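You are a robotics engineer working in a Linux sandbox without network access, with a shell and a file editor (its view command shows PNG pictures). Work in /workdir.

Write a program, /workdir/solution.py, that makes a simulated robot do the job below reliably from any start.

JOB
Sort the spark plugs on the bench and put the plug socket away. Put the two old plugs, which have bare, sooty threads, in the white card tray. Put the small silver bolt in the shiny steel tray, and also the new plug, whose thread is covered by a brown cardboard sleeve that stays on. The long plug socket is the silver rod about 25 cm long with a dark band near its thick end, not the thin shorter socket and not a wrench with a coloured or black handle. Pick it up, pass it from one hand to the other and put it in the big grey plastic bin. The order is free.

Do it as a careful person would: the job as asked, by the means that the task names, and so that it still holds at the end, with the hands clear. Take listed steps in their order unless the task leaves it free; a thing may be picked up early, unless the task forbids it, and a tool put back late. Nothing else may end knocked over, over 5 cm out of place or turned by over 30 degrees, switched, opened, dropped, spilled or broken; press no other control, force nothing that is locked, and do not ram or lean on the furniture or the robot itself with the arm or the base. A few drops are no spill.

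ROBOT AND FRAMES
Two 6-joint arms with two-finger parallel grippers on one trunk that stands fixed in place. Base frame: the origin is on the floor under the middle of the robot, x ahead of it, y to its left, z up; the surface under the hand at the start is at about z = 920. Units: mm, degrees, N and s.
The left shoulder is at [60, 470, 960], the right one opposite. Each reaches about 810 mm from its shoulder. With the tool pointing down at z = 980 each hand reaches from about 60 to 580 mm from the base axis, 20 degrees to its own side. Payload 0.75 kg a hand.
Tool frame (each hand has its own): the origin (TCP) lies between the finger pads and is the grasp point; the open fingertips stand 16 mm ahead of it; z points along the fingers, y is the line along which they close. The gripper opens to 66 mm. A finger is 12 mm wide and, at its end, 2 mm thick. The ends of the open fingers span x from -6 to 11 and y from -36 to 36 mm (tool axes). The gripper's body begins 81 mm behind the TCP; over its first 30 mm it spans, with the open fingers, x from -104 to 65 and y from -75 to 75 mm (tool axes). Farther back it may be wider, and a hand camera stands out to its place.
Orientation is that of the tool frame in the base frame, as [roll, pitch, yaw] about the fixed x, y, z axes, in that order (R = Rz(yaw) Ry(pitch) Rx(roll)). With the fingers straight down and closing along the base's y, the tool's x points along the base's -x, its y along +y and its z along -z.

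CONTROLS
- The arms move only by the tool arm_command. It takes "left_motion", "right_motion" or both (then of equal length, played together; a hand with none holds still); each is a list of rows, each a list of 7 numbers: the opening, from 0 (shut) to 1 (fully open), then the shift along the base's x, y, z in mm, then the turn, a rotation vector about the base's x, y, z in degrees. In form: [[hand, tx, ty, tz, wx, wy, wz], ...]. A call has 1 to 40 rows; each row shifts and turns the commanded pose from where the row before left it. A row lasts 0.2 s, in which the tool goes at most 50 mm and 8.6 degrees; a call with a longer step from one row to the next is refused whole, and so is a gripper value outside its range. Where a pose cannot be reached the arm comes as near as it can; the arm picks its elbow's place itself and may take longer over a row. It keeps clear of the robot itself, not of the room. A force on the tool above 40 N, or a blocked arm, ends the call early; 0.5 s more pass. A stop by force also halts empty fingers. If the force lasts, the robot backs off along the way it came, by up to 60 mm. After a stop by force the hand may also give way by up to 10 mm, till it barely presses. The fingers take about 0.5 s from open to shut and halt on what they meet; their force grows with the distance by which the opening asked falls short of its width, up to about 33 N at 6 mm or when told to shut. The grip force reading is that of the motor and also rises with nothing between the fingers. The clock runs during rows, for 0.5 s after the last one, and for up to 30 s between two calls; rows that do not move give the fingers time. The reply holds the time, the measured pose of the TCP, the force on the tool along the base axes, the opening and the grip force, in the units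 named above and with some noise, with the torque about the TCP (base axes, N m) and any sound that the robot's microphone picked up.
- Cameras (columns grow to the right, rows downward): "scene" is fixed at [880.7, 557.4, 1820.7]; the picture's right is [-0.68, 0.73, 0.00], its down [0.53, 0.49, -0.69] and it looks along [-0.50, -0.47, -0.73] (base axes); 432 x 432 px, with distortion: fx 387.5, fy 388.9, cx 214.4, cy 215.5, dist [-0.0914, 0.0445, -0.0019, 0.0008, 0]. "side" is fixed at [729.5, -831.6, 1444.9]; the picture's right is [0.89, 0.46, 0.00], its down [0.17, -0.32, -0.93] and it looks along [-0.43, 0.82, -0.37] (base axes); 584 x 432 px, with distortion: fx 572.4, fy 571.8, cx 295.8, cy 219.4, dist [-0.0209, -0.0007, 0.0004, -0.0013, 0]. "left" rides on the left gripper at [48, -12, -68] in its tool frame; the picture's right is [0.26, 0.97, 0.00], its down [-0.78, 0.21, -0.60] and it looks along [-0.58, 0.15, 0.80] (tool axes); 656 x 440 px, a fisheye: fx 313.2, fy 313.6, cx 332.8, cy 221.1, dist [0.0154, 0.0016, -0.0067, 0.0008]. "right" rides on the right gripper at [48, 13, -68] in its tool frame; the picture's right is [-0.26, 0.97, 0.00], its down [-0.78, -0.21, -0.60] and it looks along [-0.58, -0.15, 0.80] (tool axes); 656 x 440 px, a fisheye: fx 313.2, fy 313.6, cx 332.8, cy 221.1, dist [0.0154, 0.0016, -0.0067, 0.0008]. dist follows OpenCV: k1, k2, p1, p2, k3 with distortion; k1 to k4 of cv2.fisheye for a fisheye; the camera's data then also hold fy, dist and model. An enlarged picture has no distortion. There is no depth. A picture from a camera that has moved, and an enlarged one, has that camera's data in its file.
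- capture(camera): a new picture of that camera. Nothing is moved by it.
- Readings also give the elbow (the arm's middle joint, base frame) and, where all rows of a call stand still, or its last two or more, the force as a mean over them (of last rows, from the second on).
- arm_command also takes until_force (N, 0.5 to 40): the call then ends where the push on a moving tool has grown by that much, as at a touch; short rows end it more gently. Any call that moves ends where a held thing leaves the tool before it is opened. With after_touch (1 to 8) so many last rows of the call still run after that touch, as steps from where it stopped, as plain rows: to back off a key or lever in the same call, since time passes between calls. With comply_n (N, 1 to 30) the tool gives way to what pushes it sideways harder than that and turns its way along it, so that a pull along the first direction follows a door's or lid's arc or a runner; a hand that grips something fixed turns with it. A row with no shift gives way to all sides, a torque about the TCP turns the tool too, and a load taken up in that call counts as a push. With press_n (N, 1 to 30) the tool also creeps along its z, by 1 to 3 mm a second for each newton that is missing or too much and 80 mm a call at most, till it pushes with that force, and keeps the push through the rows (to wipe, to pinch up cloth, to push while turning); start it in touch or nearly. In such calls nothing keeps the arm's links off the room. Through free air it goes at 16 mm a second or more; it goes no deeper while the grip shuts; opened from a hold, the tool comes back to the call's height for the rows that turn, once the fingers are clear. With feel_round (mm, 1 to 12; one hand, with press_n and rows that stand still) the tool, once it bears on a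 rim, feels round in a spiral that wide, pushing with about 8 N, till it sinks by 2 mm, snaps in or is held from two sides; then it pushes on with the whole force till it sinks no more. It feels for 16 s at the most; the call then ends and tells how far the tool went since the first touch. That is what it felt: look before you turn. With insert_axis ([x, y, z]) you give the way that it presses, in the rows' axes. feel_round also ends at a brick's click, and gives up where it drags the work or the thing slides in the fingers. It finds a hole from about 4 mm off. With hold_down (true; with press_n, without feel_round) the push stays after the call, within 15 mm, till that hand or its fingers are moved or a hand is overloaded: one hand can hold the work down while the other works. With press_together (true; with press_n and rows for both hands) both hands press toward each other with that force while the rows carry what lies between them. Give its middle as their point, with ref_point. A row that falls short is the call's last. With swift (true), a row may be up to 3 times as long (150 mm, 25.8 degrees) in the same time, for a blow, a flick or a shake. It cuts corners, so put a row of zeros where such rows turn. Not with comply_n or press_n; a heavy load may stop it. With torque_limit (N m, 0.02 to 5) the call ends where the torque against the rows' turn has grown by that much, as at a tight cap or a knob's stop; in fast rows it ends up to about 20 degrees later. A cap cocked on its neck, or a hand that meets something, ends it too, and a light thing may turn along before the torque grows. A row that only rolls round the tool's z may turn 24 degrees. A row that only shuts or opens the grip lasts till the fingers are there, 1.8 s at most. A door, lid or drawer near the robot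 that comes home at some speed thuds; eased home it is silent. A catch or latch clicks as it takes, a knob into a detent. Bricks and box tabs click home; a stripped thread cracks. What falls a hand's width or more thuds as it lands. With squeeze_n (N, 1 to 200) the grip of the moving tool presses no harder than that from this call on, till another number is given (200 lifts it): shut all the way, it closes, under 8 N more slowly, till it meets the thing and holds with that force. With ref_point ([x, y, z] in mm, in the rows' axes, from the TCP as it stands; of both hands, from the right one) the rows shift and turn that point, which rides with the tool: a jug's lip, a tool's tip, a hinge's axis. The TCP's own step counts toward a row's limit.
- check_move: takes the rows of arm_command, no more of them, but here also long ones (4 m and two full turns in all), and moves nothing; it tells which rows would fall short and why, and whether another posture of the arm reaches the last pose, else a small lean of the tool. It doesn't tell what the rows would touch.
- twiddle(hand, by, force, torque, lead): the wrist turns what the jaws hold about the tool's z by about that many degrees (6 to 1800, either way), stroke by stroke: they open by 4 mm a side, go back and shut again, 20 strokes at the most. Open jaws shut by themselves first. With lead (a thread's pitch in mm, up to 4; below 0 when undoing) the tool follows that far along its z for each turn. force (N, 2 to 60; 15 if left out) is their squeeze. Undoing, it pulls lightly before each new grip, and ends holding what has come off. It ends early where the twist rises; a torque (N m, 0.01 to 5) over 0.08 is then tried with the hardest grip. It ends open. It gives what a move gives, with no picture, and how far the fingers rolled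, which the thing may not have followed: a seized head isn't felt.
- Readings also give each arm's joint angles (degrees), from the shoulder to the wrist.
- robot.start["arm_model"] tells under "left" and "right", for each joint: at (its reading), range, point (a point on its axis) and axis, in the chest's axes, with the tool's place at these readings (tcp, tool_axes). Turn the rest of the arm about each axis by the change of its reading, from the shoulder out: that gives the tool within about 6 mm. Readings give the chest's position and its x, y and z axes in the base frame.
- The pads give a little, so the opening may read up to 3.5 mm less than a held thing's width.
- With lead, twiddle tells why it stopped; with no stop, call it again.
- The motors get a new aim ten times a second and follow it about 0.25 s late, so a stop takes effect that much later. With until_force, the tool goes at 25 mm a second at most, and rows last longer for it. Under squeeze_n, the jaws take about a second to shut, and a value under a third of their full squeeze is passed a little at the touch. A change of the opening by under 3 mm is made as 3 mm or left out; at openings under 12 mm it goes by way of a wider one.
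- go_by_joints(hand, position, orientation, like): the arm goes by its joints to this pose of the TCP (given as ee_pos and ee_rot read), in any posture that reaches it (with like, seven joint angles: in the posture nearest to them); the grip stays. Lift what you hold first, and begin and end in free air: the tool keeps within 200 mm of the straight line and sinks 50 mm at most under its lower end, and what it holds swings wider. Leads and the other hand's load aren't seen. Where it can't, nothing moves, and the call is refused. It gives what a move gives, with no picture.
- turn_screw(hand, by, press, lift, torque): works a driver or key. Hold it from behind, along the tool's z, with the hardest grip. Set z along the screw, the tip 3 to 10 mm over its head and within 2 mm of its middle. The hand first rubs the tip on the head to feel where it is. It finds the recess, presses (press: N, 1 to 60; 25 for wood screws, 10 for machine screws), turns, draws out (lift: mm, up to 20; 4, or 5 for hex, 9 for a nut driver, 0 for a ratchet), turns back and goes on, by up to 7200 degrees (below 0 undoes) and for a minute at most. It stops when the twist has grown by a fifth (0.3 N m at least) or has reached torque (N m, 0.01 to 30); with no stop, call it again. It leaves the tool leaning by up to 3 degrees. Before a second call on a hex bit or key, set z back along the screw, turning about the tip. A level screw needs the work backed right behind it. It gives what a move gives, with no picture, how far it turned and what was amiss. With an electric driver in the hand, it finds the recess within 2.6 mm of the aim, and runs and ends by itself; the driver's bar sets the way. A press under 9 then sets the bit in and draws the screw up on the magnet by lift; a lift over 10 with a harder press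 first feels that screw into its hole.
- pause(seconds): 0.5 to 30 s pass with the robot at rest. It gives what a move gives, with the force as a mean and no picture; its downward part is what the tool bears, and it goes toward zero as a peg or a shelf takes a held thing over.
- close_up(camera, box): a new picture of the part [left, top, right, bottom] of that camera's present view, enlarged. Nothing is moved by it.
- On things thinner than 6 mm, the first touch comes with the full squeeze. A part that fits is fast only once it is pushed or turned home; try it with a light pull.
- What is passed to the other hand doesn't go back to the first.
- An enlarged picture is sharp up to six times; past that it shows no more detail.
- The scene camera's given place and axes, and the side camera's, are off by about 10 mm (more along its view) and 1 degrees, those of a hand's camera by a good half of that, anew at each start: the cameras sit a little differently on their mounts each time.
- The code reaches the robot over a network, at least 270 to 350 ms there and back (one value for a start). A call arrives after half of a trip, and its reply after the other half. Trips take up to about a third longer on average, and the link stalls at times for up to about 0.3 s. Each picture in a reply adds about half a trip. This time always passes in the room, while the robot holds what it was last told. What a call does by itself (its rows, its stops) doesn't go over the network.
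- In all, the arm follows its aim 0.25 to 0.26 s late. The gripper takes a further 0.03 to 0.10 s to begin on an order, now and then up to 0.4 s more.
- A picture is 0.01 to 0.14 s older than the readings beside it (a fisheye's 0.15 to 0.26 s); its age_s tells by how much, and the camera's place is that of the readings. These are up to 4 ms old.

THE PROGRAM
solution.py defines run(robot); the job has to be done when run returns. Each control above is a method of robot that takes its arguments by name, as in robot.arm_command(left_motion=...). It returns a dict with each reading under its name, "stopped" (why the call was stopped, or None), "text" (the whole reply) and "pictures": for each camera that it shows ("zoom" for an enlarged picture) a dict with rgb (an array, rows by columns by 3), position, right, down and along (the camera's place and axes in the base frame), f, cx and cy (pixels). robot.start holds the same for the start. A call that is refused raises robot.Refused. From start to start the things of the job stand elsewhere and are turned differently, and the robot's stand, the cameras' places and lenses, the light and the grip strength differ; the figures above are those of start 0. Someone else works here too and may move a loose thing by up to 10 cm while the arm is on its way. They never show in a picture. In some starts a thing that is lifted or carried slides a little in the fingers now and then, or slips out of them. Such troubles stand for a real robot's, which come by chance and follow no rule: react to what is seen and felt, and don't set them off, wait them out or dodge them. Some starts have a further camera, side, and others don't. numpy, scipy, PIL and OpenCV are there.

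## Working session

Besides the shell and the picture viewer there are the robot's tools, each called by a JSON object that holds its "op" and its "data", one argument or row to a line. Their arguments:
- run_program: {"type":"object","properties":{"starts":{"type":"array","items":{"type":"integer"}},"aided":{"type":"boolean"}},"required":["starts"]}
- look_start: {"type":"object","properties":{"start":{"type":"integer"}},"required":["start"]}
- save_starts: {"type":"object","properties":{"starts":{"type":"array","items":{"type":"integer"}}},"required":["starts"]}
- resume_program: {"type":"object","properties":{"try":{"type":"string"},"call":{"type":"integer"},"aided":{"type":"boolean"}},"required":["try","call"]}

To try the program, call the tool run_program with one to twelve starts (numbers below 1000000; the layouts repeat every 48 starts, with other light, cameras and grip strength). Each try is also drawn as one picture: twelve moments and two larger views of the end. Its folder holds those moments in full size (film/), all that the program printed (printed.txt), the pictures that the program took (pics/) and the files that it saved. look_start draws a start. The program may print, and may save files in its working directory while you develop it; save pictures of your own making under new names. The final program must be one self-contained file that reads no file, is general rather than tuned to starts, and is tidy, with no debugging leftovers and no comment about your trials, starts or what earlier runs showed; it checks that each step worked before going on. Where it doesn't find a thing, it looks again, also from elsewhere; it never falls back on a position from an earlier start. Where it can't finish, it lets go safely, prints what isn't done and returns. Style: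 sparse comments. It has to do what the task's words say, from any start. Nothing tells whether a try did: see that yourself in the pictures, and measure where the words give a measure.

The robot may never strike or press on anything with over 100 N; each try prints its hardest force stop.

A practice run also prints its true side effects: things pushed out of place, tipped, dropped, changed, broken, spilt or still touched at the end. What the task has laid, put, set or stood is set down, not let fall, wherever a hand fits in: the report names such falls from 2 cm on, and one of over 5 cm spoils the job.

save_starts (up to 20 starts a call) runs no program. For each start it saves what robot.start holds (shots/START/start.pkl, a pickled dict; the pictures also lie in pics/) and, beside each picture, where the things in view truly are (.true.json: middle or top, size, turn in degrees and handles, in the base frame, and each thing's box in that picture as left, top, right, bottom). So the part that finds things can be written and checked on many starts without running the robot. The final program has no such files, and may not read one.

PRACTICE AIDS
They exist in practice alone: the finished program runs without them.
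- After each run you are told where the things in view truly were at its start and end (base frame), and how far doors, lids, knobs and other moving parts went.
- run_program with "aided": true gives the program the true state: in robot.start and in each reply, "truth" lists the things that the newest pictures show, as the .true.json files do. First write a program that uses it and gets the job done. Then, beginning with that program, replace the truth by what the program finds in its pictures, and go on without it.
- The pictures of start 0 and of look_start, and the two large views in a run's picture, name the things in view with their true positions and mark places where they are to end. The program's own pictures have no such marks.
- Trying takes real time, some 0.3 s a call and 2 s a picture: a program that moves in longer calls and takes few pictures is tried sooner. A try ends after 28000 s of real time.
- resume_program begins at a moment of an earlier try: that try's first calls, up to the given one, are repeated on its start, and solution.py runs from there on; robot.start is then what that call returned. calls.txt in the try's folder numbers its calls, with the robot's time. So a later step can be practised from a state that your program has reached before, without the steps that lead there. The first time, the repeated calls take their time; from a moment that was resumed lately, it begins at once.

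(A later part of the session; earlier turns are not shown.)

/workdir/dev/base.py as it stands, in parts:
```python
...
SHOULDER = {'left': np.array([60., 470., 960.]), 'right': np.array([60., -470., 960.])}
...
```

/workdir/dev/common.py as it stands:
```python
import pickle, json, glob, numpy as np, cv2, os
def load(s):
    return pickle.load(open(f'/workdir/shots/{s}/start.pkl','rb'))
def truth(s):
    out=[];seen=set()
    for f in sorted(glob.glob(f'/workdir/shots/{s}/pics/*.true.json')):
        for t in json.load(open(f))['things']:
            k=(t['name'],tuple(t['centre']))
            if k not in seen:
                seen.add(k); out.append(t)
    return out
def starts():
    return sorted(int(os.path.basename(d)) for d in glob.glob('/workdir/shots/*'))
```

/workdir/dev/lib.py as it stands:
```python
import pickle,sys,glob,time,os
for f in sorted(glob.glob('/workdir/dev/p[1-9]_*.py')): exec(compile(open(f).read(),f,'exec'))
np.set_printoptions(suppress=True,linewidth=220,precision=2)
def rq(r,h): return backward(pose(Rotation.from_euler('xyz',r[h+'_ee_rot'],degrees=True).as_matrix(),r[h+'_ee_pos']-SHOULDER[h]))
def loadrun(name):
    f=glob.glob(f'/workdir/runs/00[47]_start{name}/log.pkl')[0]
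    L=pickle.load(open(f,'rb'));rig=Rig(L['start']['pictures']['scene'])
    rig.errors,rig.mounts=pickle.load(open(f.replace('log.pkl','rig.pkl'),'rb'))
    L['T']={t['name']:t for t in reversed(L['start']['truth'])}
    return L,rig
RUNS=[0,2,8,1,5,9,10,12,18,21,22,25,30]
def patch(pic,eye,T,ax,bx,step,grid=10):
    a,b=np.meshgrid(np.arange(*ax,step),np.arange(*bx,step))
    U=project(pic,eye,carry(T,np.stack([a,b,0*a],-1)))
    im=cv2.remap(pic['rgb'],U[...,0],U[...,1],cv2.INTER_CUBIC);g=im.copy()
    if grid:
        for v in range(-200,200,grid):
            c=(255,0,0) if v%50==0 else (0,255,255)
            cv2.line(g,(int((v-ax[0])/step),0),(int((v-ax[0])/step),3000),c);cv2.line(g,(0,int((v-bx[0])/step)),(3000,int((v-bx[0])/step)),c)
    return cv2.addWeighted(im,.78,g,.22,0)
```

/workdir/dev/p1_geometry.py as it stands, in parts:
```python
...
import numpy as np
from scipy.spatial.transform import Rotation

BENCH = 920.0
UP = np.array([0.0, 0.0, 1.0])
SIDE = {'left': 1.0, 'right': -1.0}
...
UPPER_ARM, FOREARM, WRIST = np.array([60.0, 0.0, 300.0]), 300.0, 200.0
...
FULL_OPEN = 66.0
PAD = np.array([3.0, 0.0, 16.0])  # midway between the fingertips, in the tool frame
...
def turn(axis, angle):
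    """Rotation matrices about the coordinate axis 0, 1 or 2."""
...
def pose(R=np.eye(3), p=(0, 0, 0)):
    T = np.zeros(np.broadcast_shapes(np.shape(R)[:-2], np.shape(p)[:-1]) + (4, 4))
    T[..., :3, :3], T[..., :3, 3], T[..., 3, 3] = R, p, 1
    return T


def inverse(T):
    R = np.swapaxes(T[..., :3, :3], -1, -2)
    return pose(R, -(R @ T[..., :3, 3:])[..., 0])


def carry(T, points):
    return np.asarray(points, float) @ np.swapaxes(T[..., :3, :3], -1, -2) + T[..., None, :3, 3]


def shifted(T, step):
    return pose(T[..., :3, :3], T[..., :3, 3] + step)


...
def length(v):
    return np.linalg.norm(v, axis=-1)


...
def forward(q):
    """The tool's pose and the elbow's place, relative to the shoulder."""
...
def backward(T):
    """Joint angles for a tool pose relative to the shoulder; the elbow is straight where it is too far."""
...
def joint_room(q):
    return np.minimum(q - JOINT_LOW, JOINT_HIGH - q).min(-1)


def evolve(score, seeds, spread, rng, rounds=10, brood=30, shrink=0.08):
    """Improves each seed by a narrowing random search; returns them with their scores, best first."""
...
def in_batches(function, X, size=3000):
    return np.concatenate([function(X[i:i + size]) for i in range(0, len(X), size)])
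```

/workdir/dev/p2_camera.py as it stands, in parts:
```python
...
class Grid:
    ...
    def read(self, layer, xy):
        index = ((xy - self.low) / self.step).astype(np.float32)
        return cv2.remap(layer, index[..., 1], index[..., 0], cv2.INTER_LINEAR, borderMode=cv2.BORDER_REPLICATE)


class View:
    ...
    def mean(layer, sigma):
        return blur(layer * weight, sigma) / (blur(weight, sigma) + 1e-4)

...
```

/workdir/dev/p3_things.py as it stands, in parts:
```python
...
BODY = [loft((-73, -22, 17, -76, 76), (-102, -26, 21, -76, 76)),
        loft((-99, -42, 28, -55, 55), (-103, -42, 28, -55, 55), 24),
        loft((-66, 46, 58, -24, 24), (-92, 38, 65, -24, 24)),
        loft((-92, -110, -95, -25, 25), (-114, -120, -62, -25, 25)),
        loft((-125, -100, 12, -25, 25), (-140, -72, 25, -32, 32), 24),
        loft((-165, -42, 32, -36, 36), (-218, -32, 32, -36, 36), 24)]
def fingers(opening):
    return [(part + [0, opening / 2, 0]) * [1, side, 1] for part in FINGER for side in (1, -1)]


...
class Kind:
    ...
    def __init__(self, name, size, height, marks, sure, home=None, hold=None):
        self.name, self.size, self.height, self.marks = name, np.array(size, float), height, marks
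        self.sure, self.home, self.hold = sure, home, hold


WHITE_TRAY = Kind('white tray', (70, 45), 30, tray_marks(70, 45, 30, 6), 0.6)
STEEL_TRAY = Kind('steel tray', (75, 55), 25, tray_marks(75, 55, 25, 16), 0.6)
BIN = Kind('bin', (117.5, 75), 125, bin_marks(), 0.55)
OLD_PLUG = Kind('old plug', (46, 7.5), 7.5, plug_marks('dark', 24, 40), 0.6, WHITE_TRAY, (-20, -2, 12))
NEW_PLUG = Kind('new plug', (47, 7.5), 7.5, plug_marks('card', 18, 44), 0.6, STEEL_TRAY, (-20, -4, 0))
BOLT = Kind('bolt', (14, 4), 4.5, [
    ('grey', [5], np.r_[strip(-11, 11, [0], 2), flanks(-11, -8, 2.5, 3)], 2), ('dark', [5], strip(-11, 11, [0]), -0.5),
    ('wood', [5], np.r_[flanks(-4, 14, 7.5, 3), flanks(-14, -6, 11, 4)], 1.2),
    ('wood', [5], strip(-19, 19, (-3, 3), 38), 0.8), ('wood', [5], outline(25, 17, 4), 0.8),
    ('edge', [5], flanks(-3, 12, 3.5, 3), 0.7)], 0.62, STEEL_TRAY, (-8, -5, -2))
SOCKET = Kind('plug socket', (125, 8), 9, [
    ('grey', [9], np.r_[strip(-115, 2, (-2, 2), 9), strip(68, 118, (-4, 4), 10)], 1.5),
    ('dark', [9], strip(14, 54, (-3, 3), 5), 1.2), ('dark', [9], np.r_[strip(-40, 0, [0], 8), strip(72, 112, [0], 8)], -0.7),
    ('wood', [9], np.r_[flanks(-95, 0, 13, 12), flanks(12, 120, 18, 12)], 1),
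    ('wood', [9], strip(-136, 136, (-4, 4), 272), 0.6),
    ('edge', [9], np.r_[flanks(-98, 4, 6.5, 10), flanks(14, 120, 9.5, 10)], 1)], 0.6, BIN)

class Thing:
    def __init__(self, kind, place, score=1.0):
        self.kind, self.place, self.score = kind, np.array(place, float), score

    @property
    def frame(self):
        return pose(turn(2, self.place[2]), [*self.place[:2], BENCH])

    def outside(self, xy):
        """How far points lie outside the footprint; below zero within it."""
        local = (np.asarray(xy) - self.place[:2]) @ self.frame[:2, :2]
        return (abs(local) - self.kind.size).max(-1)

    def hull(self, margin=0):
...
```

View /workdir/dev/m.png

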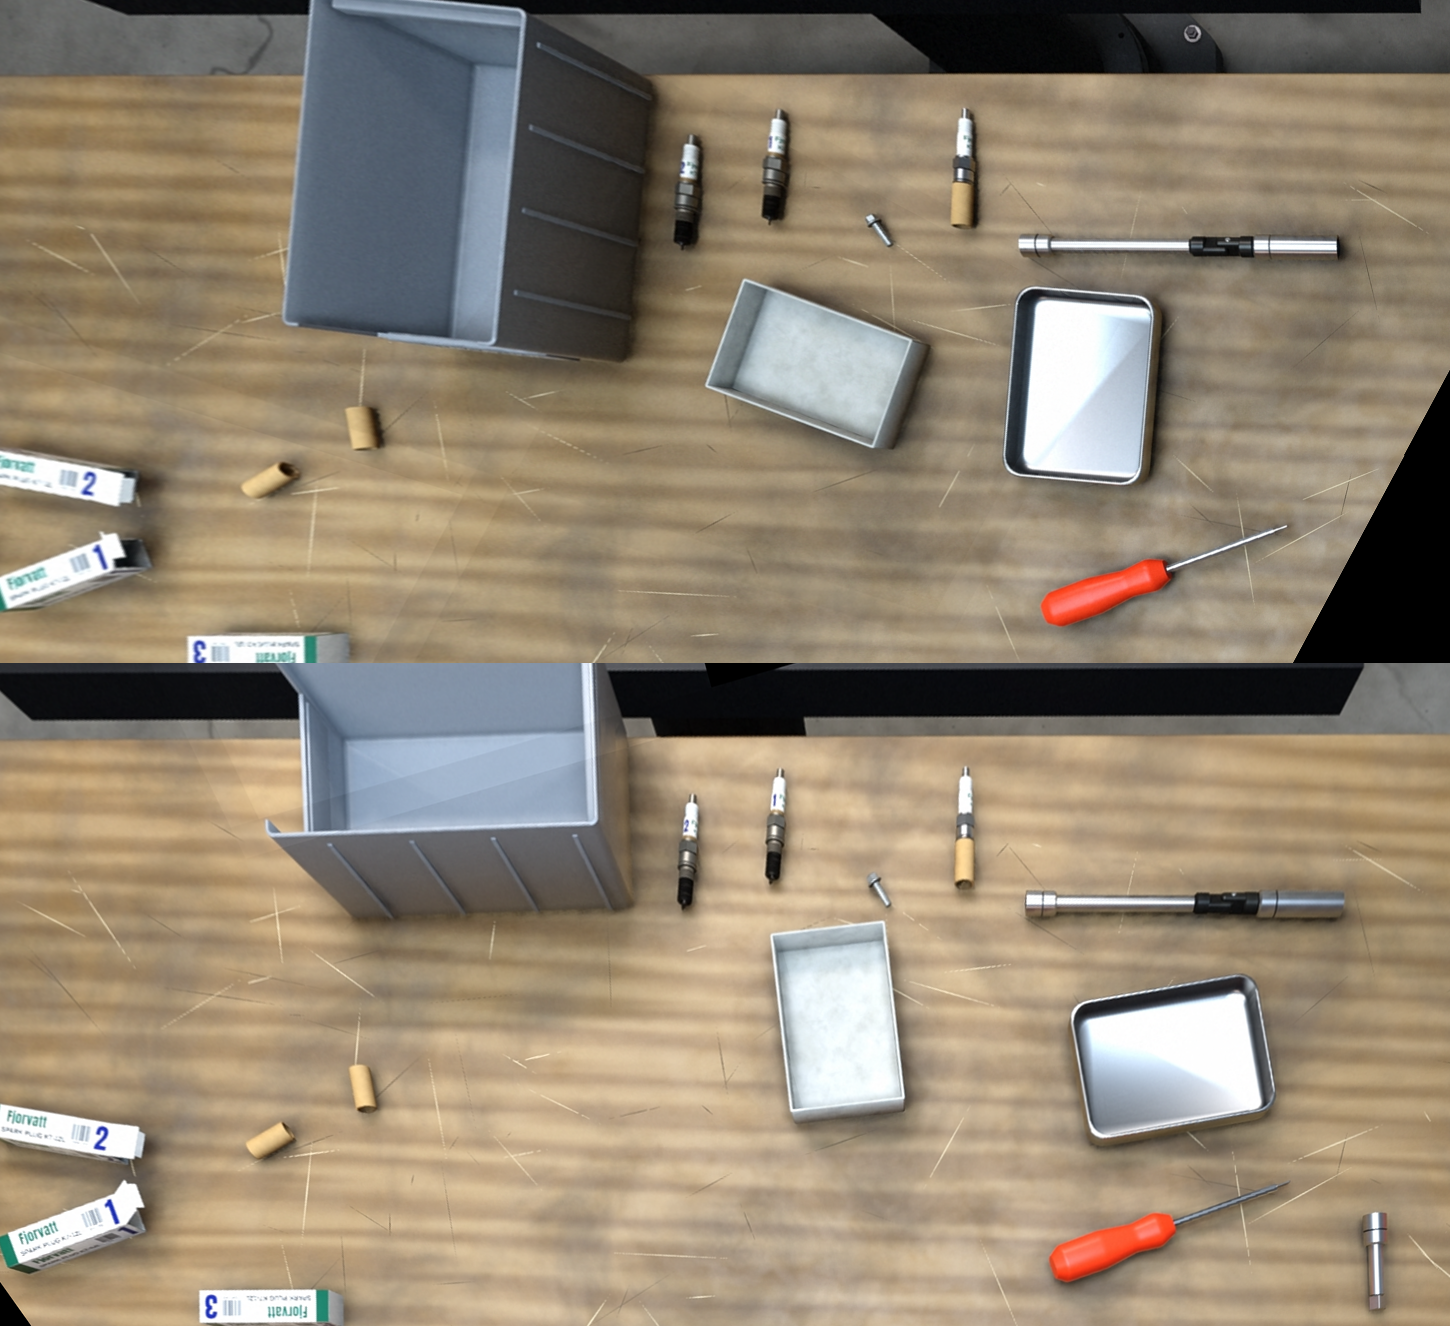

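View /workdir/dev/m0.png

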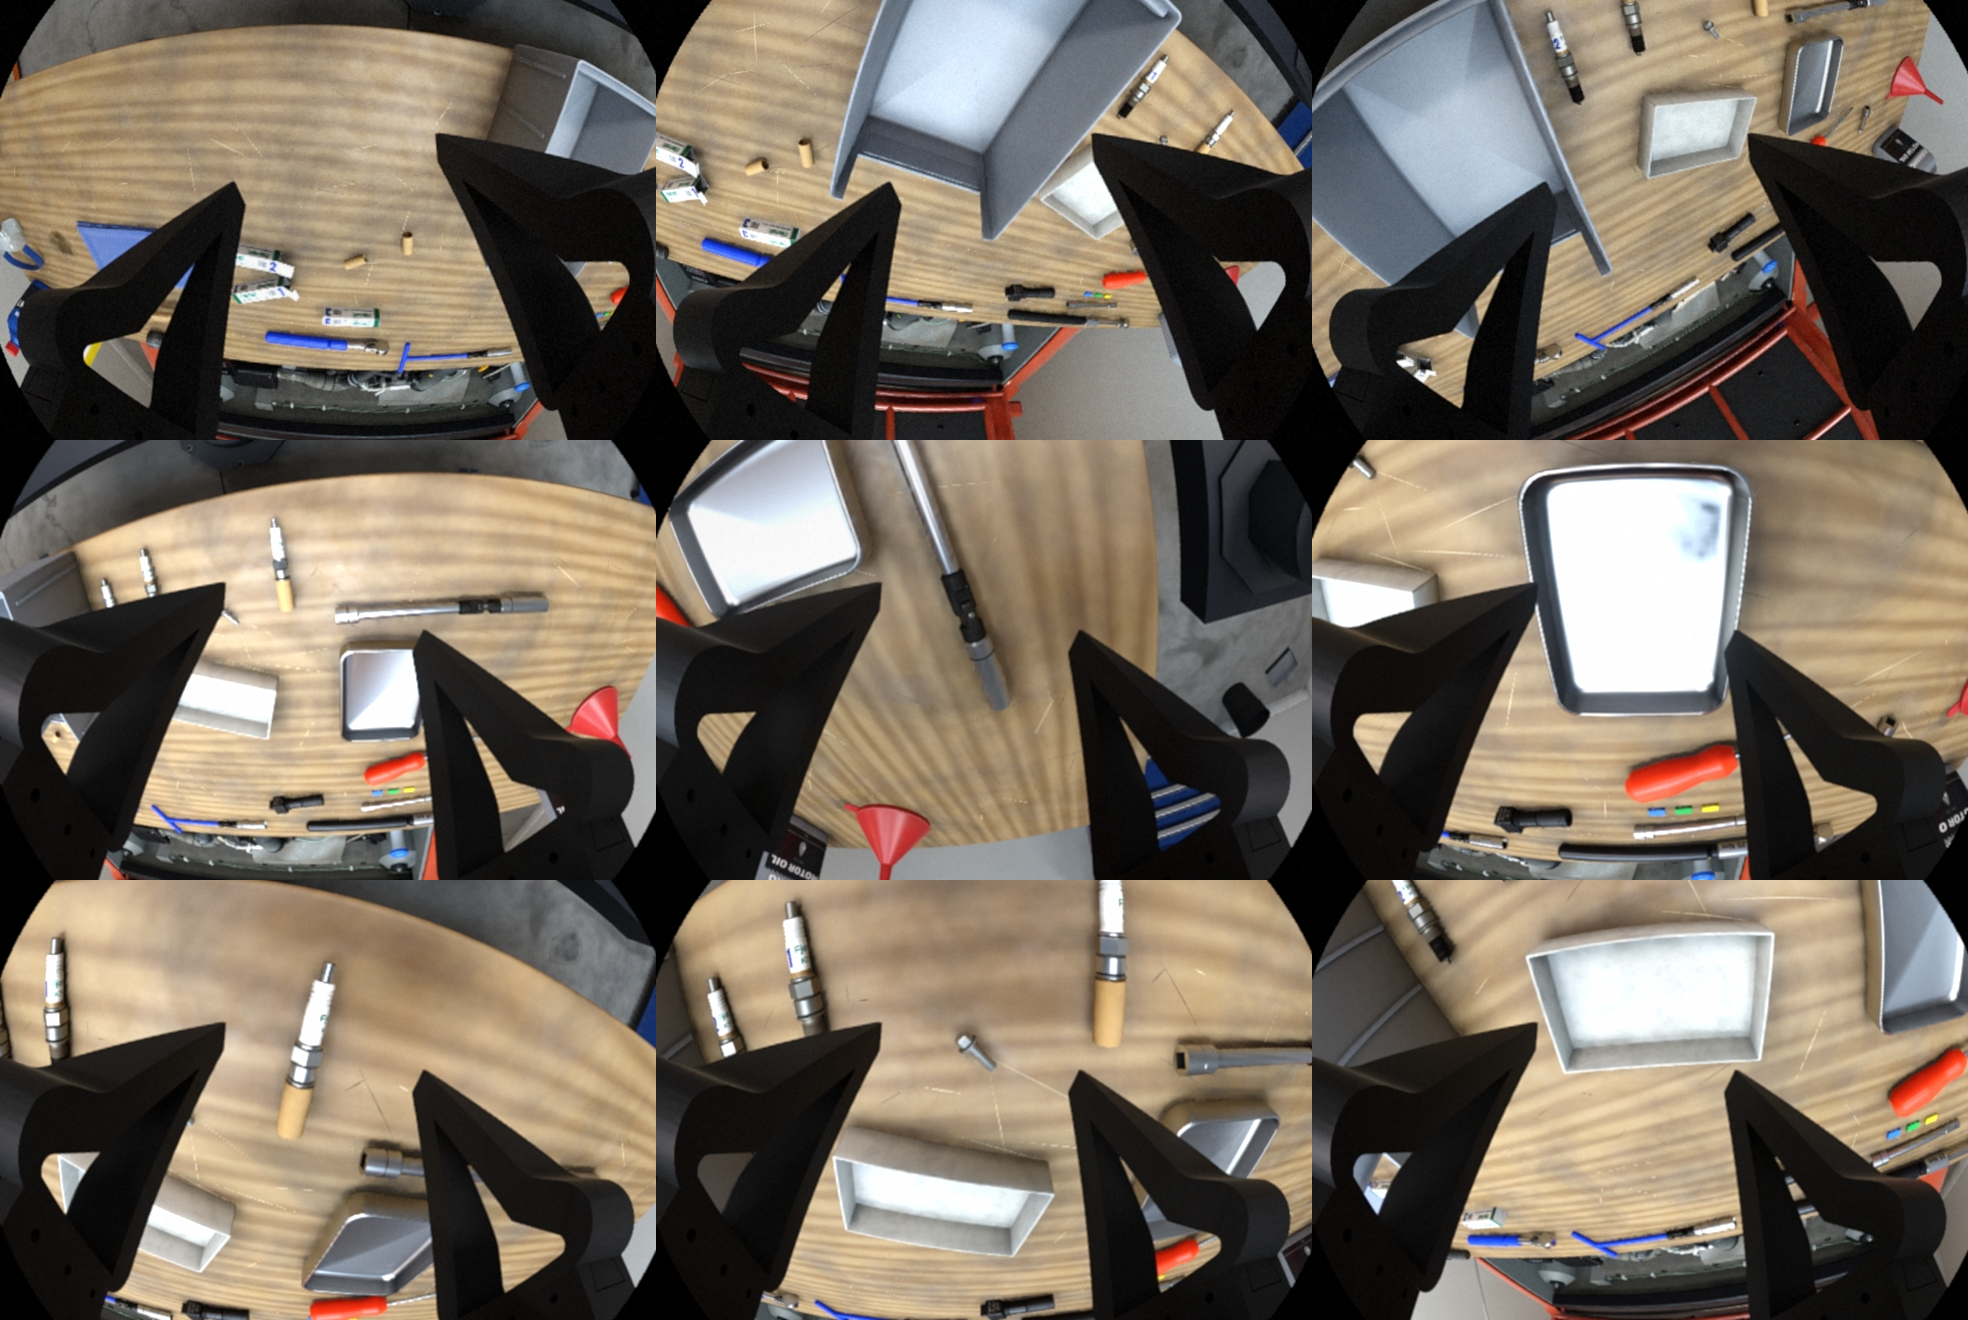

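```bash
cd /workdir/dev; cat > t9.py <<'E'
exec(open('lib.py').read())
rows=[]
def load_of(q):
    T,e=forward(q);w=T[:3,3]-WRIST*T[:3,2];c=T[:3,3]-120*T[:3,2]
    pts=np.array([e*0.5,(e+w)/2,c]);m=np.array([0.8,0.9,0.9])
    H=turn(2,q[0]);F=H@turn(1,q[1]+q[2]);A5=F@turn(2,q[3])
    ax=[H[:,2],H[:,1],H[:,1],F[:,2],A5[:,1],T[:3,2]];org=[0*e,0*e,e,w,w,w];first=[0,0,1,2,2,2]
    return np.array([sum(m[k]*np.cross(pts[k]-o,[0,0,-9.81e-3])@a for k in range(f,3)) for a,o,f in zip(ax,org,first)])
for s in RUNS:
    L,rig=loadrun(s);prev={}
    seq=[(m['hand'],m['cmd'],m['r']) for m in L['moves']]+[('left',T,r) for T,r in L.get('steps',[])]
    for h,T,r in seq:
        q=rq(r,h);c=backward(shifted(T,-SHOULDER[h]))
        if h in prev: rows.append(np.r_[s,h=='left',q-prev[h],q-c,load_of(q)])
        prev[h]=q
    mv=[]
    for m in L['moves']:
        for t in m.get('truth') or []:
            if t['name'] in L['T'] and 'sleeve' not in t['name'] and 'flap' not in t['name'] and length(np.subtract(t['centre'],L['T'][t['name']]['centre']))>8 and t['name'] not in mv:
                mv.append(t['name']);print(s,t['name'],L['T'][t['name']]['centre'],L['T'][t['name']]['yaw'],t['centre'],t['yaw'],m['hand'],m['r'][m['hand']+'_ee_pos'])
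R=np.array(rows);print(R.shape)
for j in range(6):
    for d in (1,-1):
        k=(R[:,2+j]*d>0.15)&(R[:,2+j]*d<8)&(R[:,1]==1);e=R[k,8+j];g=R[k,14+j]
        A=np.c_[np.ones(k.sum()),g,abs(g)] if j in(3,4) else np.c_[np.ones(k.sum()),g]
        c=np.linalg.lstsq(A,e,rcond=None)[0];res=e-A@c
        within=np.concatenate([res[R[k,0]==s]-res[R[k,0]==s].mean() for s in RUNS if (R[k,0]==s).any()])
        print(j,d,k.sum(),'mean %.2f sd %.2f'%(e.mean(),e.std()),'load %.2f..%.2f'%(g.min(),g.max()),c,'res %.2f within %.2f'%(res.std(),within.std()))
print(L['steps'][0][1]['text'])
print(L['start']['arm_model']['left'])
E
python3 t9.py
```

```text
21 steel parts tray [548.0, 371.0, 932.0] -73.0 [534.0, 448.0, 932.0] -73.0 left [525.8, 369.3, 1016.2]
(327, 20)
0 1 71 mean -0.21 sd 0.24 load 0.00..0.00 [-0.21  0.  ] res 0.24 within 0.15
0 -1 72 mean 0.14 sd 0.24 load 0.00..0.00 [0.14 0.  ] res 0.24 within 0.13
1 1 48 mean -0.52 sd 0.48 load 2.05..9.66 [-1.23  0.14] res 0.35 within 0.22
1 -1 27 mean 0.78 sd 0.76 load 1.99..8.57 [0.31 0.1 ] res 0.73 within 0.54
2 1 43 mean 0.44 sd 0.38 load 4.04..4.36 [ 1.53 -0.26] res 0.38 within 0.16
2 -1 60 mean 1.31 sd 0.48 load 3.97..4.41 [-8.    2.22] res 0.44 within 0.27
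3 1 73 mean 0.06 sd 0.49 load -0.11..0.19 [ 0.21  2.33 -3.98] res 0.47 within 0.31
3 -1 60 mean 0.18 sd 0.38 load -0.05..0.18 [ 0.31  4.06 -5.49] res 0.37 within 0.23
4 1 86 mean -0.59 sd 0.43 load -0.02..0.38 [-0.48  5.85 -6.3 ] res 0.43 within 0.34
4 -1 54 mean -0.25 sd 0.43 load 0.07..0.40 [-0.46  0.4   0.4 ] res 0.42 within 0.32
5 1 61 mean -0.23 sd 0.31 load -0.00..0.00 [-0.23 -0.  ] res 0.31 within 0.16
5 -1 66 mean 0.17 sd 0.41 load -0.00..0.00 [0.17 0.  ] res 0.41 within 0.19
time: 43.3
left_ee_pos: [331.0, 398.7, 1025.8]
left_ee_rot: [-172.0, 21.0, 170.8]
left_ft_force: [12.0, -2.9, 5.5]
left_mean force: [11.0, -3.34, 4.55]
left_moment: [0.15, 0.4, -0.06]
left_grip_width: 66.0
left_grasp_force: 0.1
left_joint angles: [9.0, -28.1, 0.0, 126.2, 9.1, 61.4, -4.6]
left_elbow: [-27.9, 483.9, 1253.1]
right_ee_pos: [202.4, -472.6, 1198.9]
right_ee_rot: [179.7, -0.3, -180.0]
right_ft_force: [3.7, 1.1, 1.2]
right_mean force: [3.77, 0.42, 2.0]
right_moment: [-0.08, -0.1, -0.08]
right_grip_width: 66.0
right_grasp_force: 0.1
right_joint angles: [-1.4, -33.0, 0.0, 92.0, 0.3, 121.4, -1.2]
right_elbow: [-52.9, -467.0, 1244.0]
left joints allow a turn about the tool's z of: [170.0, -180.0]
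chest position: [-0.0, -0.0, 960.1]
chest axes: [[1.0, 0.0, 0.0], [0.0, 1.0, 0.0], [0.0, 0.0, 1.0]]
{'at': [-0.09, -19.43, 0.0, 90.88, -0.01, 108.85, -0.11], 'range': [[-175.0, 175.0], [-104.0, 70.0], [0.0, 0.0], [2.0, 178.0], [-175.0, 175.0], [-105.0, 126.0], [-175.0, 175.0]], 'point': [[60.0, 470.0, -48.0], [60.0, 470.0, 0.0], [60.0, 470.0, 0.0], [16.4, 469.9, 302.7], [206.0, 470.2, 366.4], [300.8, 470.4, 398.2], [300.2, 470.4, 293.4]], 'axis': [[0.0, 0.0, -1.0], [-0.0016, 1.0, 0.0], [0.0, 0.0, 0.0], [-0.0016, 1.0, 0.0], [-0.948, -0.0016, -0.3181], [-0.0017, 1.0, 0.0001], [0.0052, -0.0001, 1.0]], 'slides': [False, False, False, False, False, False, False], 'tcp': [299.8, 470.4, 198.4], 'tool_axes': [[-1.0, -0.0006, 0.0044], [-0.0006, 1.0, 0.0001], [-0.0044, 0.0001, -1.0]]}
```

```bash
cd /workdir/dev; cat > p4_plan.py <<'E'

# ---------------------------------------------------------------- clearance

DOWN = turn(1, 180)
ALONG = np.array([1.0, 0.0, 0.0])
BODY_POINTS = np.concatenate(BODY)
UNFIT = 100.0  # a cost from here on marks a plan that can't be carried out


class Capsule:
    def __init__(self, a, b, radius):
        self.a, self.way, self.radius = np.float32(a), np.float32(b - a), radius
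        self.top = max(a[2], b[2]) + radius

    def distance(self, points, over):
        d = points - self.a
        d -= np.clip(d @ self.way / (self.way @ self.way), 0, 1)[:, None] * self.way
        return np.sqrt(np.einsum('ij,ij->i', d, d)) - self.radius


class Box:
    """A container: solid, except for a hand that is over it, which has its walls to keep from."""

    def __init__(self, thing):
        self.thing, self.top = thing, BENCH + thing.kind.height

    def distance(self, points, over):
        out = self.thing.outside(points[:, :2])
        out = np.where(self.thing.outside(over) < 0, np.maximum(-out - 2.5, out - 45), out)
        above = points[:, 2] - self.top
        return np.hypot(np.maximum(out, 0), np.maximum(above, 0)) + np.minimum(np.maximum(out, above), 0)


def obstacle(thing):
    if thing.kind.home is None:
        return Box(thing)
    half, radius = thing.kind.size
    return Capsule(*carry(thing.axis, [(radius - half) * ALONG, (half - radius) * ALONG]), radius)


def gap(obstacles, points, tool):
    """For each pose of the tool, the least distance between its points and the obstacles."""
    least = np.full(points.shape[:2], 40, np.float32)
    points = points.astype(np.float32)
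    for ceiling in (BENCH + 60, np.inf):
        group = [o for o in obstacles if (o.top < BENCH + 35) == np.isfinite(ceiling)]
        rows, columns = np.nonzero(points[..., 2] < min(ceiling, max([o.top for o in group], default=0) + 40))
        if len(rows):
            some, over = points[rows, columns], tool[:, :2, 3].astype(np.float32)[rows]
            least[rows, columns] = np.min([least[rows, columns]] + [o.distance(some, over) for o in group], 0)
    return least.min(1)


def spine(kind):
    """Points along a thing's axis."""
    half = kind.size[0] - 0.6 * kind.size[1]
    return np.linspace(-half, half, int(half / 7) + 2)[:, None] * ALONG


def shortfall(slack, wanted):
    return 4 * (np.maximum(wanted - slack, 0) / wanted) ** 2 + UNFIT * (slack < 0)


def grip_of(along, pitch, flip, bite):
    """The tool's pose in the frame of a thing's axis, with the fingertips' lower corner by bite past that axis."""
    R = turn(2, flip) @ turn(1, pitch) @ DOWN
    depth = (bite - 5 * abs(np.sin(np.radians(pitch)))) / np.cos(np.radians(pitch))
    point = PAD - np.multiply.outer(depth, UP)
    return pose(R, np.multiply.outer(along, ALONG) - (R @ point[..., None])[..., 0])


def bite_on_bench(kind, roll):
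    roll = np.radians(roll)
    return (kind.height - (kind.size[1] + 1) * abs(np.sin(roll))) / np.cos(roll)


def backed(tool, distance):
    return shifted(tool, -distance * tool[..., :3, 2])


def way_in(tool, rise, back=55):
    """The poses by which the tool comes to a place, ending with it."""
    above = shifted(tool, rise)
    return [backed(above, back), above, shifted(tool, rise / 2), tool]


class Grasp:
    """A hand's hold on a thing; grip is the tool's pose in the frame of the thing's axis, up to a roll about it."""

    def __init__(self, hand, kind, grip):
        self.hand, self.kind, self.grip = hand, kind, grip

    def points(self, tool):
        return carry(tool @ inverse(self.grip), spine(self.kind))


# ---------------------------------------------------------------- planning

class Planner:
    """Searches for hand poses that the arms reach and that keep clear of the things."""
    BALANCE = 10.0  # the plug socket's centre of mass, along its axis

    def __init__(self, rig, rng):
        self.rig, self.rng = rig, rng

    def room(self, q, tool, opening, obstacles):
        """The distance of a hand and its forearm from the obstacles and the bench."""
        wrist = tool[:, :3, 3] - WRIST * tool[:, :3, 2]
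        forearm = wrist - FOREARM / 3 * (turn(2, q[:, 0]) @ turn(1, q[:, 1] + q[:, 2]))[..., 2]
        body = np.concatenate([carry(tool, BODY_POINTS), forearm[:, None] - 45 * UP], 1)
        points = np.concatenate([carry(tool, np.concatenate(fingers(opening))), body], 1)
        return np.minimum(gap(obstacles, points, tool), body[..., 2].min(1) - BENCH - 12)

    def strain(self, hand, tools, opening, obstacles, grasp=None, wanted=12):
        """The cost of a row of poses: the worst of them counts."""
        joints = [self.rig.joints(hand, tool) for tool in tools]
        cost = shortfall(np.min([joint_room(q) for q in joints], 0), 8)
        fit = cost < UNFIT
        cost[~fit] += UNFIT
        if fit.any():
            slack = [self.room(q[fit], tool[fit], opening, obstacles) for q, tool in zip(joints, tools)]
            if grasp:
                slack += [gap(obstacles, grasp.points(tool)[fit], tool[fit]) - grasp.kind.size[1] for tool in tools]
            cost[fit] += shortfall(np.min(slack, 0), wanted)
        return cost

    def search(self, cost, low, high, choices=(), seed=None, count=1500):
        """Minimises cost between bounds; the entries listed in choices take only one of their bounds."""
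        low, high, choices = np.array(low, float), np.array(high, float), list(choices)
        spread = (high - low) / 7
        spread[choices] = 0
        if seed is None:
            seeds = self.rng.uniform(low, high, (count, len(low)))
            seeds[:, choices] = np.where(seeds > (low + high) / 2, high, low)[:, choices]
            seeds = seeds[np.argsort(in_batches(cost, seeds, 500))[:8]]
        else:
            seeds, spread = [seed] * 3, spread / 3
        found, marks = evolve(lambda X: -cost(np.clip(X, low, high)), seeds, spread, self.rng, 14, 24)
        return np.clip(found[0], low, high), -marks[0]

    def pick(self, hand, thing, X, obstacles):
        """The grasp, the way to it and their cost, for X = (along, pitch, flip, roll)."""
        along, pitch, flip, roll = X.T
        kind = thing.kind
        grasp = Grasp(hand, kind, grip_of(along, pitch, flip, bite_on_bench(kind, roll)))
        rise = 25 if thing.within is None else thing.within.kind.height + 8
        way = way_in(thing.axis @ pose(turn(0, roll)) @ grasp.grip, rise * UP)
        cost = (self.strain(hand, way, kind.opening, obstacles) + ((along - kind.hold[1]) / kind.hold[3]) ** 2
                + (pitch / 35) ** 2 + (roll / 12) ** 2)
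        return grasp, way, cost

    def lay(self, grasp, site, X, obstacles, share):
        """The way to set a thing down at a site and its cost, for X = (x, y, yaw, roll, slope)."""
        x, y, yaw, roll, slope = X.T
        kind, opening = grasp.kind, grasp.kind.opening - 9
        axis = site.frame @ pose(turn(2, yaw) @ turn(1, slope) @ turn(0, roll), np.c_[x, y, 0 * x])
        tool = axis @ grasp.grip
        lowest = np.minimum(carry(tool, np.concatenate(fingers(opening)[:2]))[..., 2].min(1),
                            grasp.points(tool)[..., 2].min(1) - kind.height)
        fall = BENCH - lowest - kind.height
        tool = shifted(tool, np.outer(BENCH + 2 - lowest, UP))
        way = way_in(tool, (site.kind.height + 8) * UP)
        cost = (self.strain(grasp.hand, way, opening, obstacles, grasp, 9) + (roll / 25) ** 2 + (fall / 5) ** 2
                + UNFIT * (fall > 14) + (x / 40) ** 2 + (y / 40) ** 2)
        if share:
            cost += (np.maximum(15 + kind.size[0] * abs(np.sin(np.radians(yaw))) - abs(y), 0) / 7) ** 2
        return way, cost

    def lean(self, grasp, crate, X, obstacles):
        """The way to lay the plug socket from the bin's back wall up onto its front lip, and its cost.

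        X = (y, yaw, end, roll, tilt, lift); tilt and lift raise it from where it will rest.
        """
        y, yaw, end, roll, tilt, lift = X.T
        R = turn(2, yaw) @ turn(1, -17 - tilt)
        foot = np.c_[0 * y - 103, y - 120 * np.sin(np.radians(yaw)), 13 + lift]
        axis = crate.frame @ pose(R @ turn(2, end) @ turn(0, roll), foot + SOCKET.size[0] * R[..., 0])
        way = way_in(axis @ grasp.grip, crate.frame[:3, :3] @ [14, 0, 132], 0)[1:]
        fall = lift + 2.1 * tilt
        cost = (self.strain(grasp.hand, way, SOCKET.opening, obstacles) + (fall / 6) ** 2 + UNFIT * (fall > 17)
                + (roll / 30) ** 2 + (y / 20) ** 2 + (yaw / 8) ** 2)
        return way, cost

    def meet(self, giving, taking, X, obstacles):
        """Both hands' poses at the handover and their cost, for X = (x, y, z, yaw, slope, roll, spread)."""
        yaw, slope, roll, spread = X.T[3:]
        axis = pose(turn(2, yaw) @ turn(1, slope) @ turn(0, roll), X[:, :3])
        giver, taker = axis @ giving.grip, axis @ pose(turn(0, spread)) @ taking.grip
        ends = giving.points(giver)
        cost = (self.strain(giving.hand, [giver, backed(giver, 70)], FULL_OPEN, obstacles, wanted=30)
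                + self.strain(taking.hand, [taker, backed(taker, 80)], FULL_OPEN, obstacles, wanted=30)
                + shortfall(np.minimum(gap(obstacles, ends, axis), ends[..., 2].min(1) - BENCH - 25) - 15, 25)
                + shortfall(np.interp(spread % 360, *taking.berth) - 5, 25)
                + ((X[:, 2] - BENCH) / 90) ** 2 + (slope / 12) ** 2 + ((X[:, 0] - 450) / 90) ** 2)
        return giver, taker, cost

    @staticmethod
    def berth(giving, taking):
        """The distance between the two hands on the plug socket, by their angle about it."""
        skin = np.concatenate(fingers(SOCKET.opening) + fingers(FULL_OPEN) + BODY)
        tree, angles = cKDTree(carry(giving.grip, skin)), np.arange(0, 361, 10)
        distances = tree.query(carry(pose(turn(0, angles)) @ taking.grip, skin))[0].min(1) - 6
        return angles, distances - np.maximum(70 - np.minimum(angles, 360 - angles), 0)
E
python3 - <<'E'
import re
p='/workdir/dev/p3_things.py';s=open(p).read()
s=s.replace("""        self.sure, self.home, self.hold = sure, home, hold
""","""        self.sure, self.home, self.hold, self.opening = sure, home, hold, 2 * size[1] + 19
""")
s=s.replace("(-20, -2, 12))","(-20, -2, 12, 8))").replace("(-20, -4, 0))","(-20, -4, 0, 8))").replace("(-8, -5, -2))","(-8, -5, -2, 3))").replace("0.6, BIN)","0.6, BIN, (-60, 10, 75, 22))")
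s=s.replace("""        self.kind, self.place, self.score = kind, np.array(place, float), score

""","""        self.kind, self.place, self.score = kind, np.array(place, float), score
        self.within = None

    @property
    def axis(self):
        return shifted(self.frame, (self.kind.height + (2 if self.within else 0)) * UP)

""")
s=s.replace("""        local = (np.asarray(xy) - self.place[:2]) @ self.frame[:2, :2]
        return (abs(local) - self.kind.size).max(-1)
""","""        x, y, c, s = np.float32([*self.place[:2], *self.frame[:2, 0]])
        dx, dy = xy[..., 0] - x, xy[..., 1] - y
        return np.maximum(abs(c * dx + s * dy) - float(self.kind.size[0]), abs(c * dy - s * dx) - float(self.kind.size[1]))
""")
open(p,'w').write(s)
p='/workdir/dev/p1_geometry.py';s=open(p).read()
s=s.replace("from scipy.spatial.transform","from scipy.spatial import cKDTree\nfrom scipy.spatial.transform")
open(p,'w').write(s)
E
cat > tplan.py <<'E'
exec(open('lib.py').read())
from common import truth,load
NAMES={OLD_PLUG:['old number 1 spark plug','old number 2 spark plug'],NEW_PLUG:['new spark plug'],BOLT:['coil bolt'],SOCKET:['long spark plug socket'],WHITE_TRAY:['white card tray'],STEEL_TRAY:['steel parts tray'],BIN:['parts bin']}
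YAW={OLD_PLUG:90,NEW_PLUG:87,BOLT:90,SOCKET:90,WHITE_TRAY:0,STEEL_TRAY:0,BIN:-90}
def world(s):
    T={t['name']:t for t in truth(s)};out=[]
    for k,ns in NAMES.items():
        for n in ns:
            if n in T: out.append(Thing(k,[*T[n]['centre'][:2],T[n]['yaw']+YAW[k]+(30 if k is BOLT else 0)]))
            else: print('missing',s,n)
    return out
if __name__=='__main__':
  print(len(BODY_POINTS),len(np.concatenate(fingers(30))))
  for s in map(int,sys.argv[1:]):
    W=world(s);P=Planner(Rig(load(s)['pictures']['scene']),np.random.default_rng(0));t0=time.time();o=[]
    for t in [t for t in W if t.kind in(OLD_PLUG,NEW_PLUG,BOLT)]:
        home=next(u for u in W if u.kind is t.kind.home);obs=[obstacle(u) for u in W if u is not t];res={}
        for h in SIDE:
            def cost(X):
                g,w,c=P.pick(h,t,X[:,:4],obs);return c+P.lay(g,home,X[:,4:],obs,t is W[0] or t.kind is NEW_PLUG)[1]
            hx,hy=home.kind.size-15
            res[h]=P.search(cost,[t.kind.hold[0],-55,0,-35,-hx,-hy,-200,-50,-15],[t.kind.hold[2],40,180,35,hx,hy,200,50,15],[2])
        h=min(res,key=lambda h:res[h][1]);X=res[h][0]
        o.append('%s %.1f p%d r%d r%d'%(h[0],res[h][1],X[1],X[3],X[7]))
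        t.place=np.r_[carry(home.frame,[[X[4],X[5],0]])[0,:2],home.place[2]+X[6]];t.within=home
    print(s,' | '.join(o),'%.0fs'%(time.time()-t0),flush=True)
E
export OMP_NUM_THREADS=1 OPENBLAS_NUM_THREADS=1; python3 tplan.py 0 10 22 30
```

```text
286 182
0 l 1.5 p-17 r-3 r15 | l 4.3 p26 r10 r3 | l 0.3 p-6 r0 r-1 | l 0.1 p-1 r0 r1 8s
10 l 1.2 p-17 r-5 r9 | l 8.9 p12 r-27 r9 | l 0.2 p0 r0 r1 | l 0.1 p0 r-1 r0 8s
22 l 122.0 p-44 r11 r0 | r 12.8 p-32 r-16 r3 | l 0.4 p15 r1 r0 | l 0.9 p-17 r-6 r-2 8s
30 r 0.7 p8 r1 r10 | r 1.9 p3 r0 r-6 | r 2.7 p-32 r9 r-19 | r 1.2 p-18 r1 r2 8s
```

```bash
cd /workdir/dev; export OMP_NUM_THREADS=1 OPENBLAS_NUM_THREADS=1; python3 tplan.py $(seq 0 19) > a.txt & python3 tplan.py $(seq 20 39) > b.txt; wait; cat a.txt b.txt | awk '{f=0; for(i=3;i<=NF;i+=6) if($i+0>5) f=1; if(f||/missing/) print}'
```

```text
2 l 118.8 p-38 r10 r16 | r 110.5 p-31 r-11 r-4 | l 1.6 p-1 r-3 r-18 | l 1.4 p-6 r-10 r-1 6s
7 l 6.9 p-36 r-2 r32 | l 8.1 p-17 r-10 r4 | l 0.6 p11 r-2 r6 | l 0.3 p2 r0 r-2 7s
10 l 1.2 p-17 r-5 r9 | l 8.9 p12 r-27 r9 | l 0.2 p0 r0 r1 | l 0.1 p0 r-1 r0 8s
12 l 109.8 p-38 r0 r-5 | l 7.2 p-33 r-18 r3 | l 2.1 p2 r-6 r-23 | l 0.9 p-15 r-7 r-2 8s
17 r 5.3 p-39 r1 r-22 | r 5.2 p-40 r-10 r-7 | l 0.4 p4 r2 r-3 | l 0.4 p3 r0 r0 8s
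18 l 1.5 p-2 r-4 r16 | l 6.1 p-5 r-25 r0 | l 0.2 p5 r0 r1 | l 0.1 p0 r0 r0 6s
19 l 4.2 p-34 r3 r0 | r 8.3 p-4 r6 r-25 | l 0.2 p-1 r0 r0 | l 0.1 p3 r0 r0 8s
20 l 2.3 p-28 r8 r14 | l 5.3 p-26 r-14 r7 | l 0.3 p4 r-1 r-2 | l 0.3 p3 r0 r0 9s
22 l 122.0 p-44 r11 r0 | r 12.8 p-32 r-16 r3 | l 0.4 p15 r1 r0 | l 0.9 p-17 r-6 r-2 7s
24 l 6.1 p28 r-8 r-23 | l 7.9 p-38 r-19 r-17 | l 1.4 p5 r-4 r19 | l 0.9 p-16 r-7 r3 6s
26 l 113.9 p15 r-13 r-41 | l 12.8 p-34 r-20 r-4 | l 1.6 p-16 r3 r16 | l 0.8 p-20 r-6 r1 5s
31 l 0.8 p-6 r0 r-11 | l 5.2 p4 r-20 r-2 | l 0.2 p0 r0 r0 | l 0.1 p-1 r0 r0 9s
34 l 1.5 p-17 r-3 r15 | l 5.5 p32 r-9 r16 | l 0.3 p0 r0 r-1 | l 0.2 p4 r1 r-2 6s
36 l 4.0 p-38 r-5 r-17 | l 7.1 p-31 r0 r18 | l 0.3 p0 r0 r-1 | l 0.3 p2 r0 r0 8s
37 r 11.7 p-31 r12 r-8 | r 111.3 p-49 r0 r8 | l 0.3 p0 r0 r-2 | l 0.4 p-1 r-1 r-1 7s
38 l 2.7 p14 r-8 r-24 | l 7.4 p-25 r-19 r9 | l 0.2 p5 r0 r1 | l 0.2 p0 r0 r0 8s
39 r 112.6 p-31 r9 r-37 | r 9.0 p-34 r-11 r1 | l 1.3 p-6 r0 r14 | l 1.2 p-19 r-6 r-3 7s
```

```bash
cd /workdir/dev; cat > tp2.py <<'E'
exec(open('tplan.py').read().split("if __name__")[0])
for s in [2,12,22,26,37,39]:
    W=world(s);P=Planner(Rig(load(s)['pictures']['scene']),np.random.default_rng(0))
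    home=next(u for u in W if u.kind is WHITE_TRAY);t=W[0]
    obs=[obstacle(u) for u in W if u is not t]
    for h in SIDE:
        d=home.place[:2]-SHOULDER[h][:2];rel=(home.place[2]-np.degrees(np.arctan2(d[1],d[0]))+90)%180-90
        def cost(X):
            g=Grasp(h,OLD_PLUG,grip_of(X[:,0],X[:,1],X[:,2],7+0*X[:,0]));return P.lay(g,home,X[:,4:],obs,False)[1]
        hx,hy=home.kind.size-15
        X,c=P.search(cost,[-20,-65,0,0,-hx,-hy,-200,-50,-15],[12,40,180,0,hx,hy,200,50,15],[2],count=6000)
        g=Grasp(h,OLD_PLUG,grip_of(X[None,0],X[None,1],X[None,2],7+0*X[None,0]));way,_=P.lay(g,home,X[None,4:],obs,False)
        q=[P.rig.joints(h,w) for w in way]
        def cost2(X):
            return P.pick(h,t,X,obs)[2]
        X2,c2=P.search(cost2,[-20,-55,0,-35],[12,40,180,35],[2])
        print(s,h[0],'dist %d rel %d'%(length(d),rel),'%.1f'%c,X.round(),'jr',np.array([joint_room(a)[0] for a in q]).round(),'room',np.array([P.room(a,w,25,obs)[0] for a,w in zip(q,way)]).round(),'pick %.1f d%d'%(c2,length(t.place[:2]-SHOULDER[h][:2])))
E
python3 tp2.py
```

```text
2 l dist 759 rel -37 7.6 [-18. -65.   0.   0. -15.  -3.  27.  -3.  15.] jr [26.  7. 12. 12.] room [40. 32. 16.  1.] pick 0.5 d619
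2 r dist 717 rel 63 111.4 [-13. -33.   0.   0.   7.  -0. 114.  -7.  -7.] jr [24.  9. 14. 15.] room [ 9. -0. -5. -5.] pick 0.5 d621
12 l dist 729 rel 32 3.8 [  11.  -52.  180.    0.  -16.    0. -200.    0.  -10.] jr [22.  6. 12. 14.] room [40. 31. 16.  4.] pick 0.5 d619
12 r dist 751 rel -46 109.6 [  0. -39.   0.   0. -30.  -1.  46.  -0.  -9.] jr [26.  5. 10. 11.] room [40. 28. 12. -3.] pick 0.5 d621
22 l dist 767 rel 34 109.4 [-20. -61.   0.   0.  23.  16. 154.  -7.  10.] jr [26.  7. 11. 11.] room [40. 29. 11. -3.] pick 0.5 d619
22 r dist 741 rel -42 6.6 [ -11.  -56.    0.    0.   21.    6. -138.   -4.   13.] jr [24.  7. 12. 14.] room [ 8. 12.  5.  1.] pick 0.5 d621
26 l dist 717 rel 65 6.0 [ -6. -46.   0.   0.  19.   0. 125.   0.   6.] jr [20.  4.  9. 13.] room [40. 29. 13.  0.] pick 0.5 d619
26 r dist 782 rel -11 109.3 [ -20.  -65.    0.    0.   10.    7. -177.    0.    9.] jr [22.  6.  9.  9.] room [37.  9.  9. -3.] pick 0.5 d621
37 l dist 706 rel 87 7.9 [-18. -62.   0.   0.  22.   0. -57.  -0.  15.] jr [27. 15. 17. 16.] room [40. 33. 16.  1.] pick 0.0 d549
37 r dist 734 rel 6 3.5 [-13. -55.   0.   0.  -6.   6.  -5.   4.  12.] jr [24.  7. 12. 14.] room [17. 30. 18.  6.] pick 0.8 d630
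39 l dist 710 rel -67 5.7 [  12.  -52.    0.    0.   18.    0. -123.    4.    9.] jr [25.  7. 12. 13.] room [40. 30. 15.  0.] pick 0.5 d619
39 r dist 735 rel 31 4.0 [ 12. -49. 180.   0. -19.  -3. 149.   0.  -8.] jr [23.  6. 12. 14.] room [40. 30. 15.  2.] pick 0.5 d621
```

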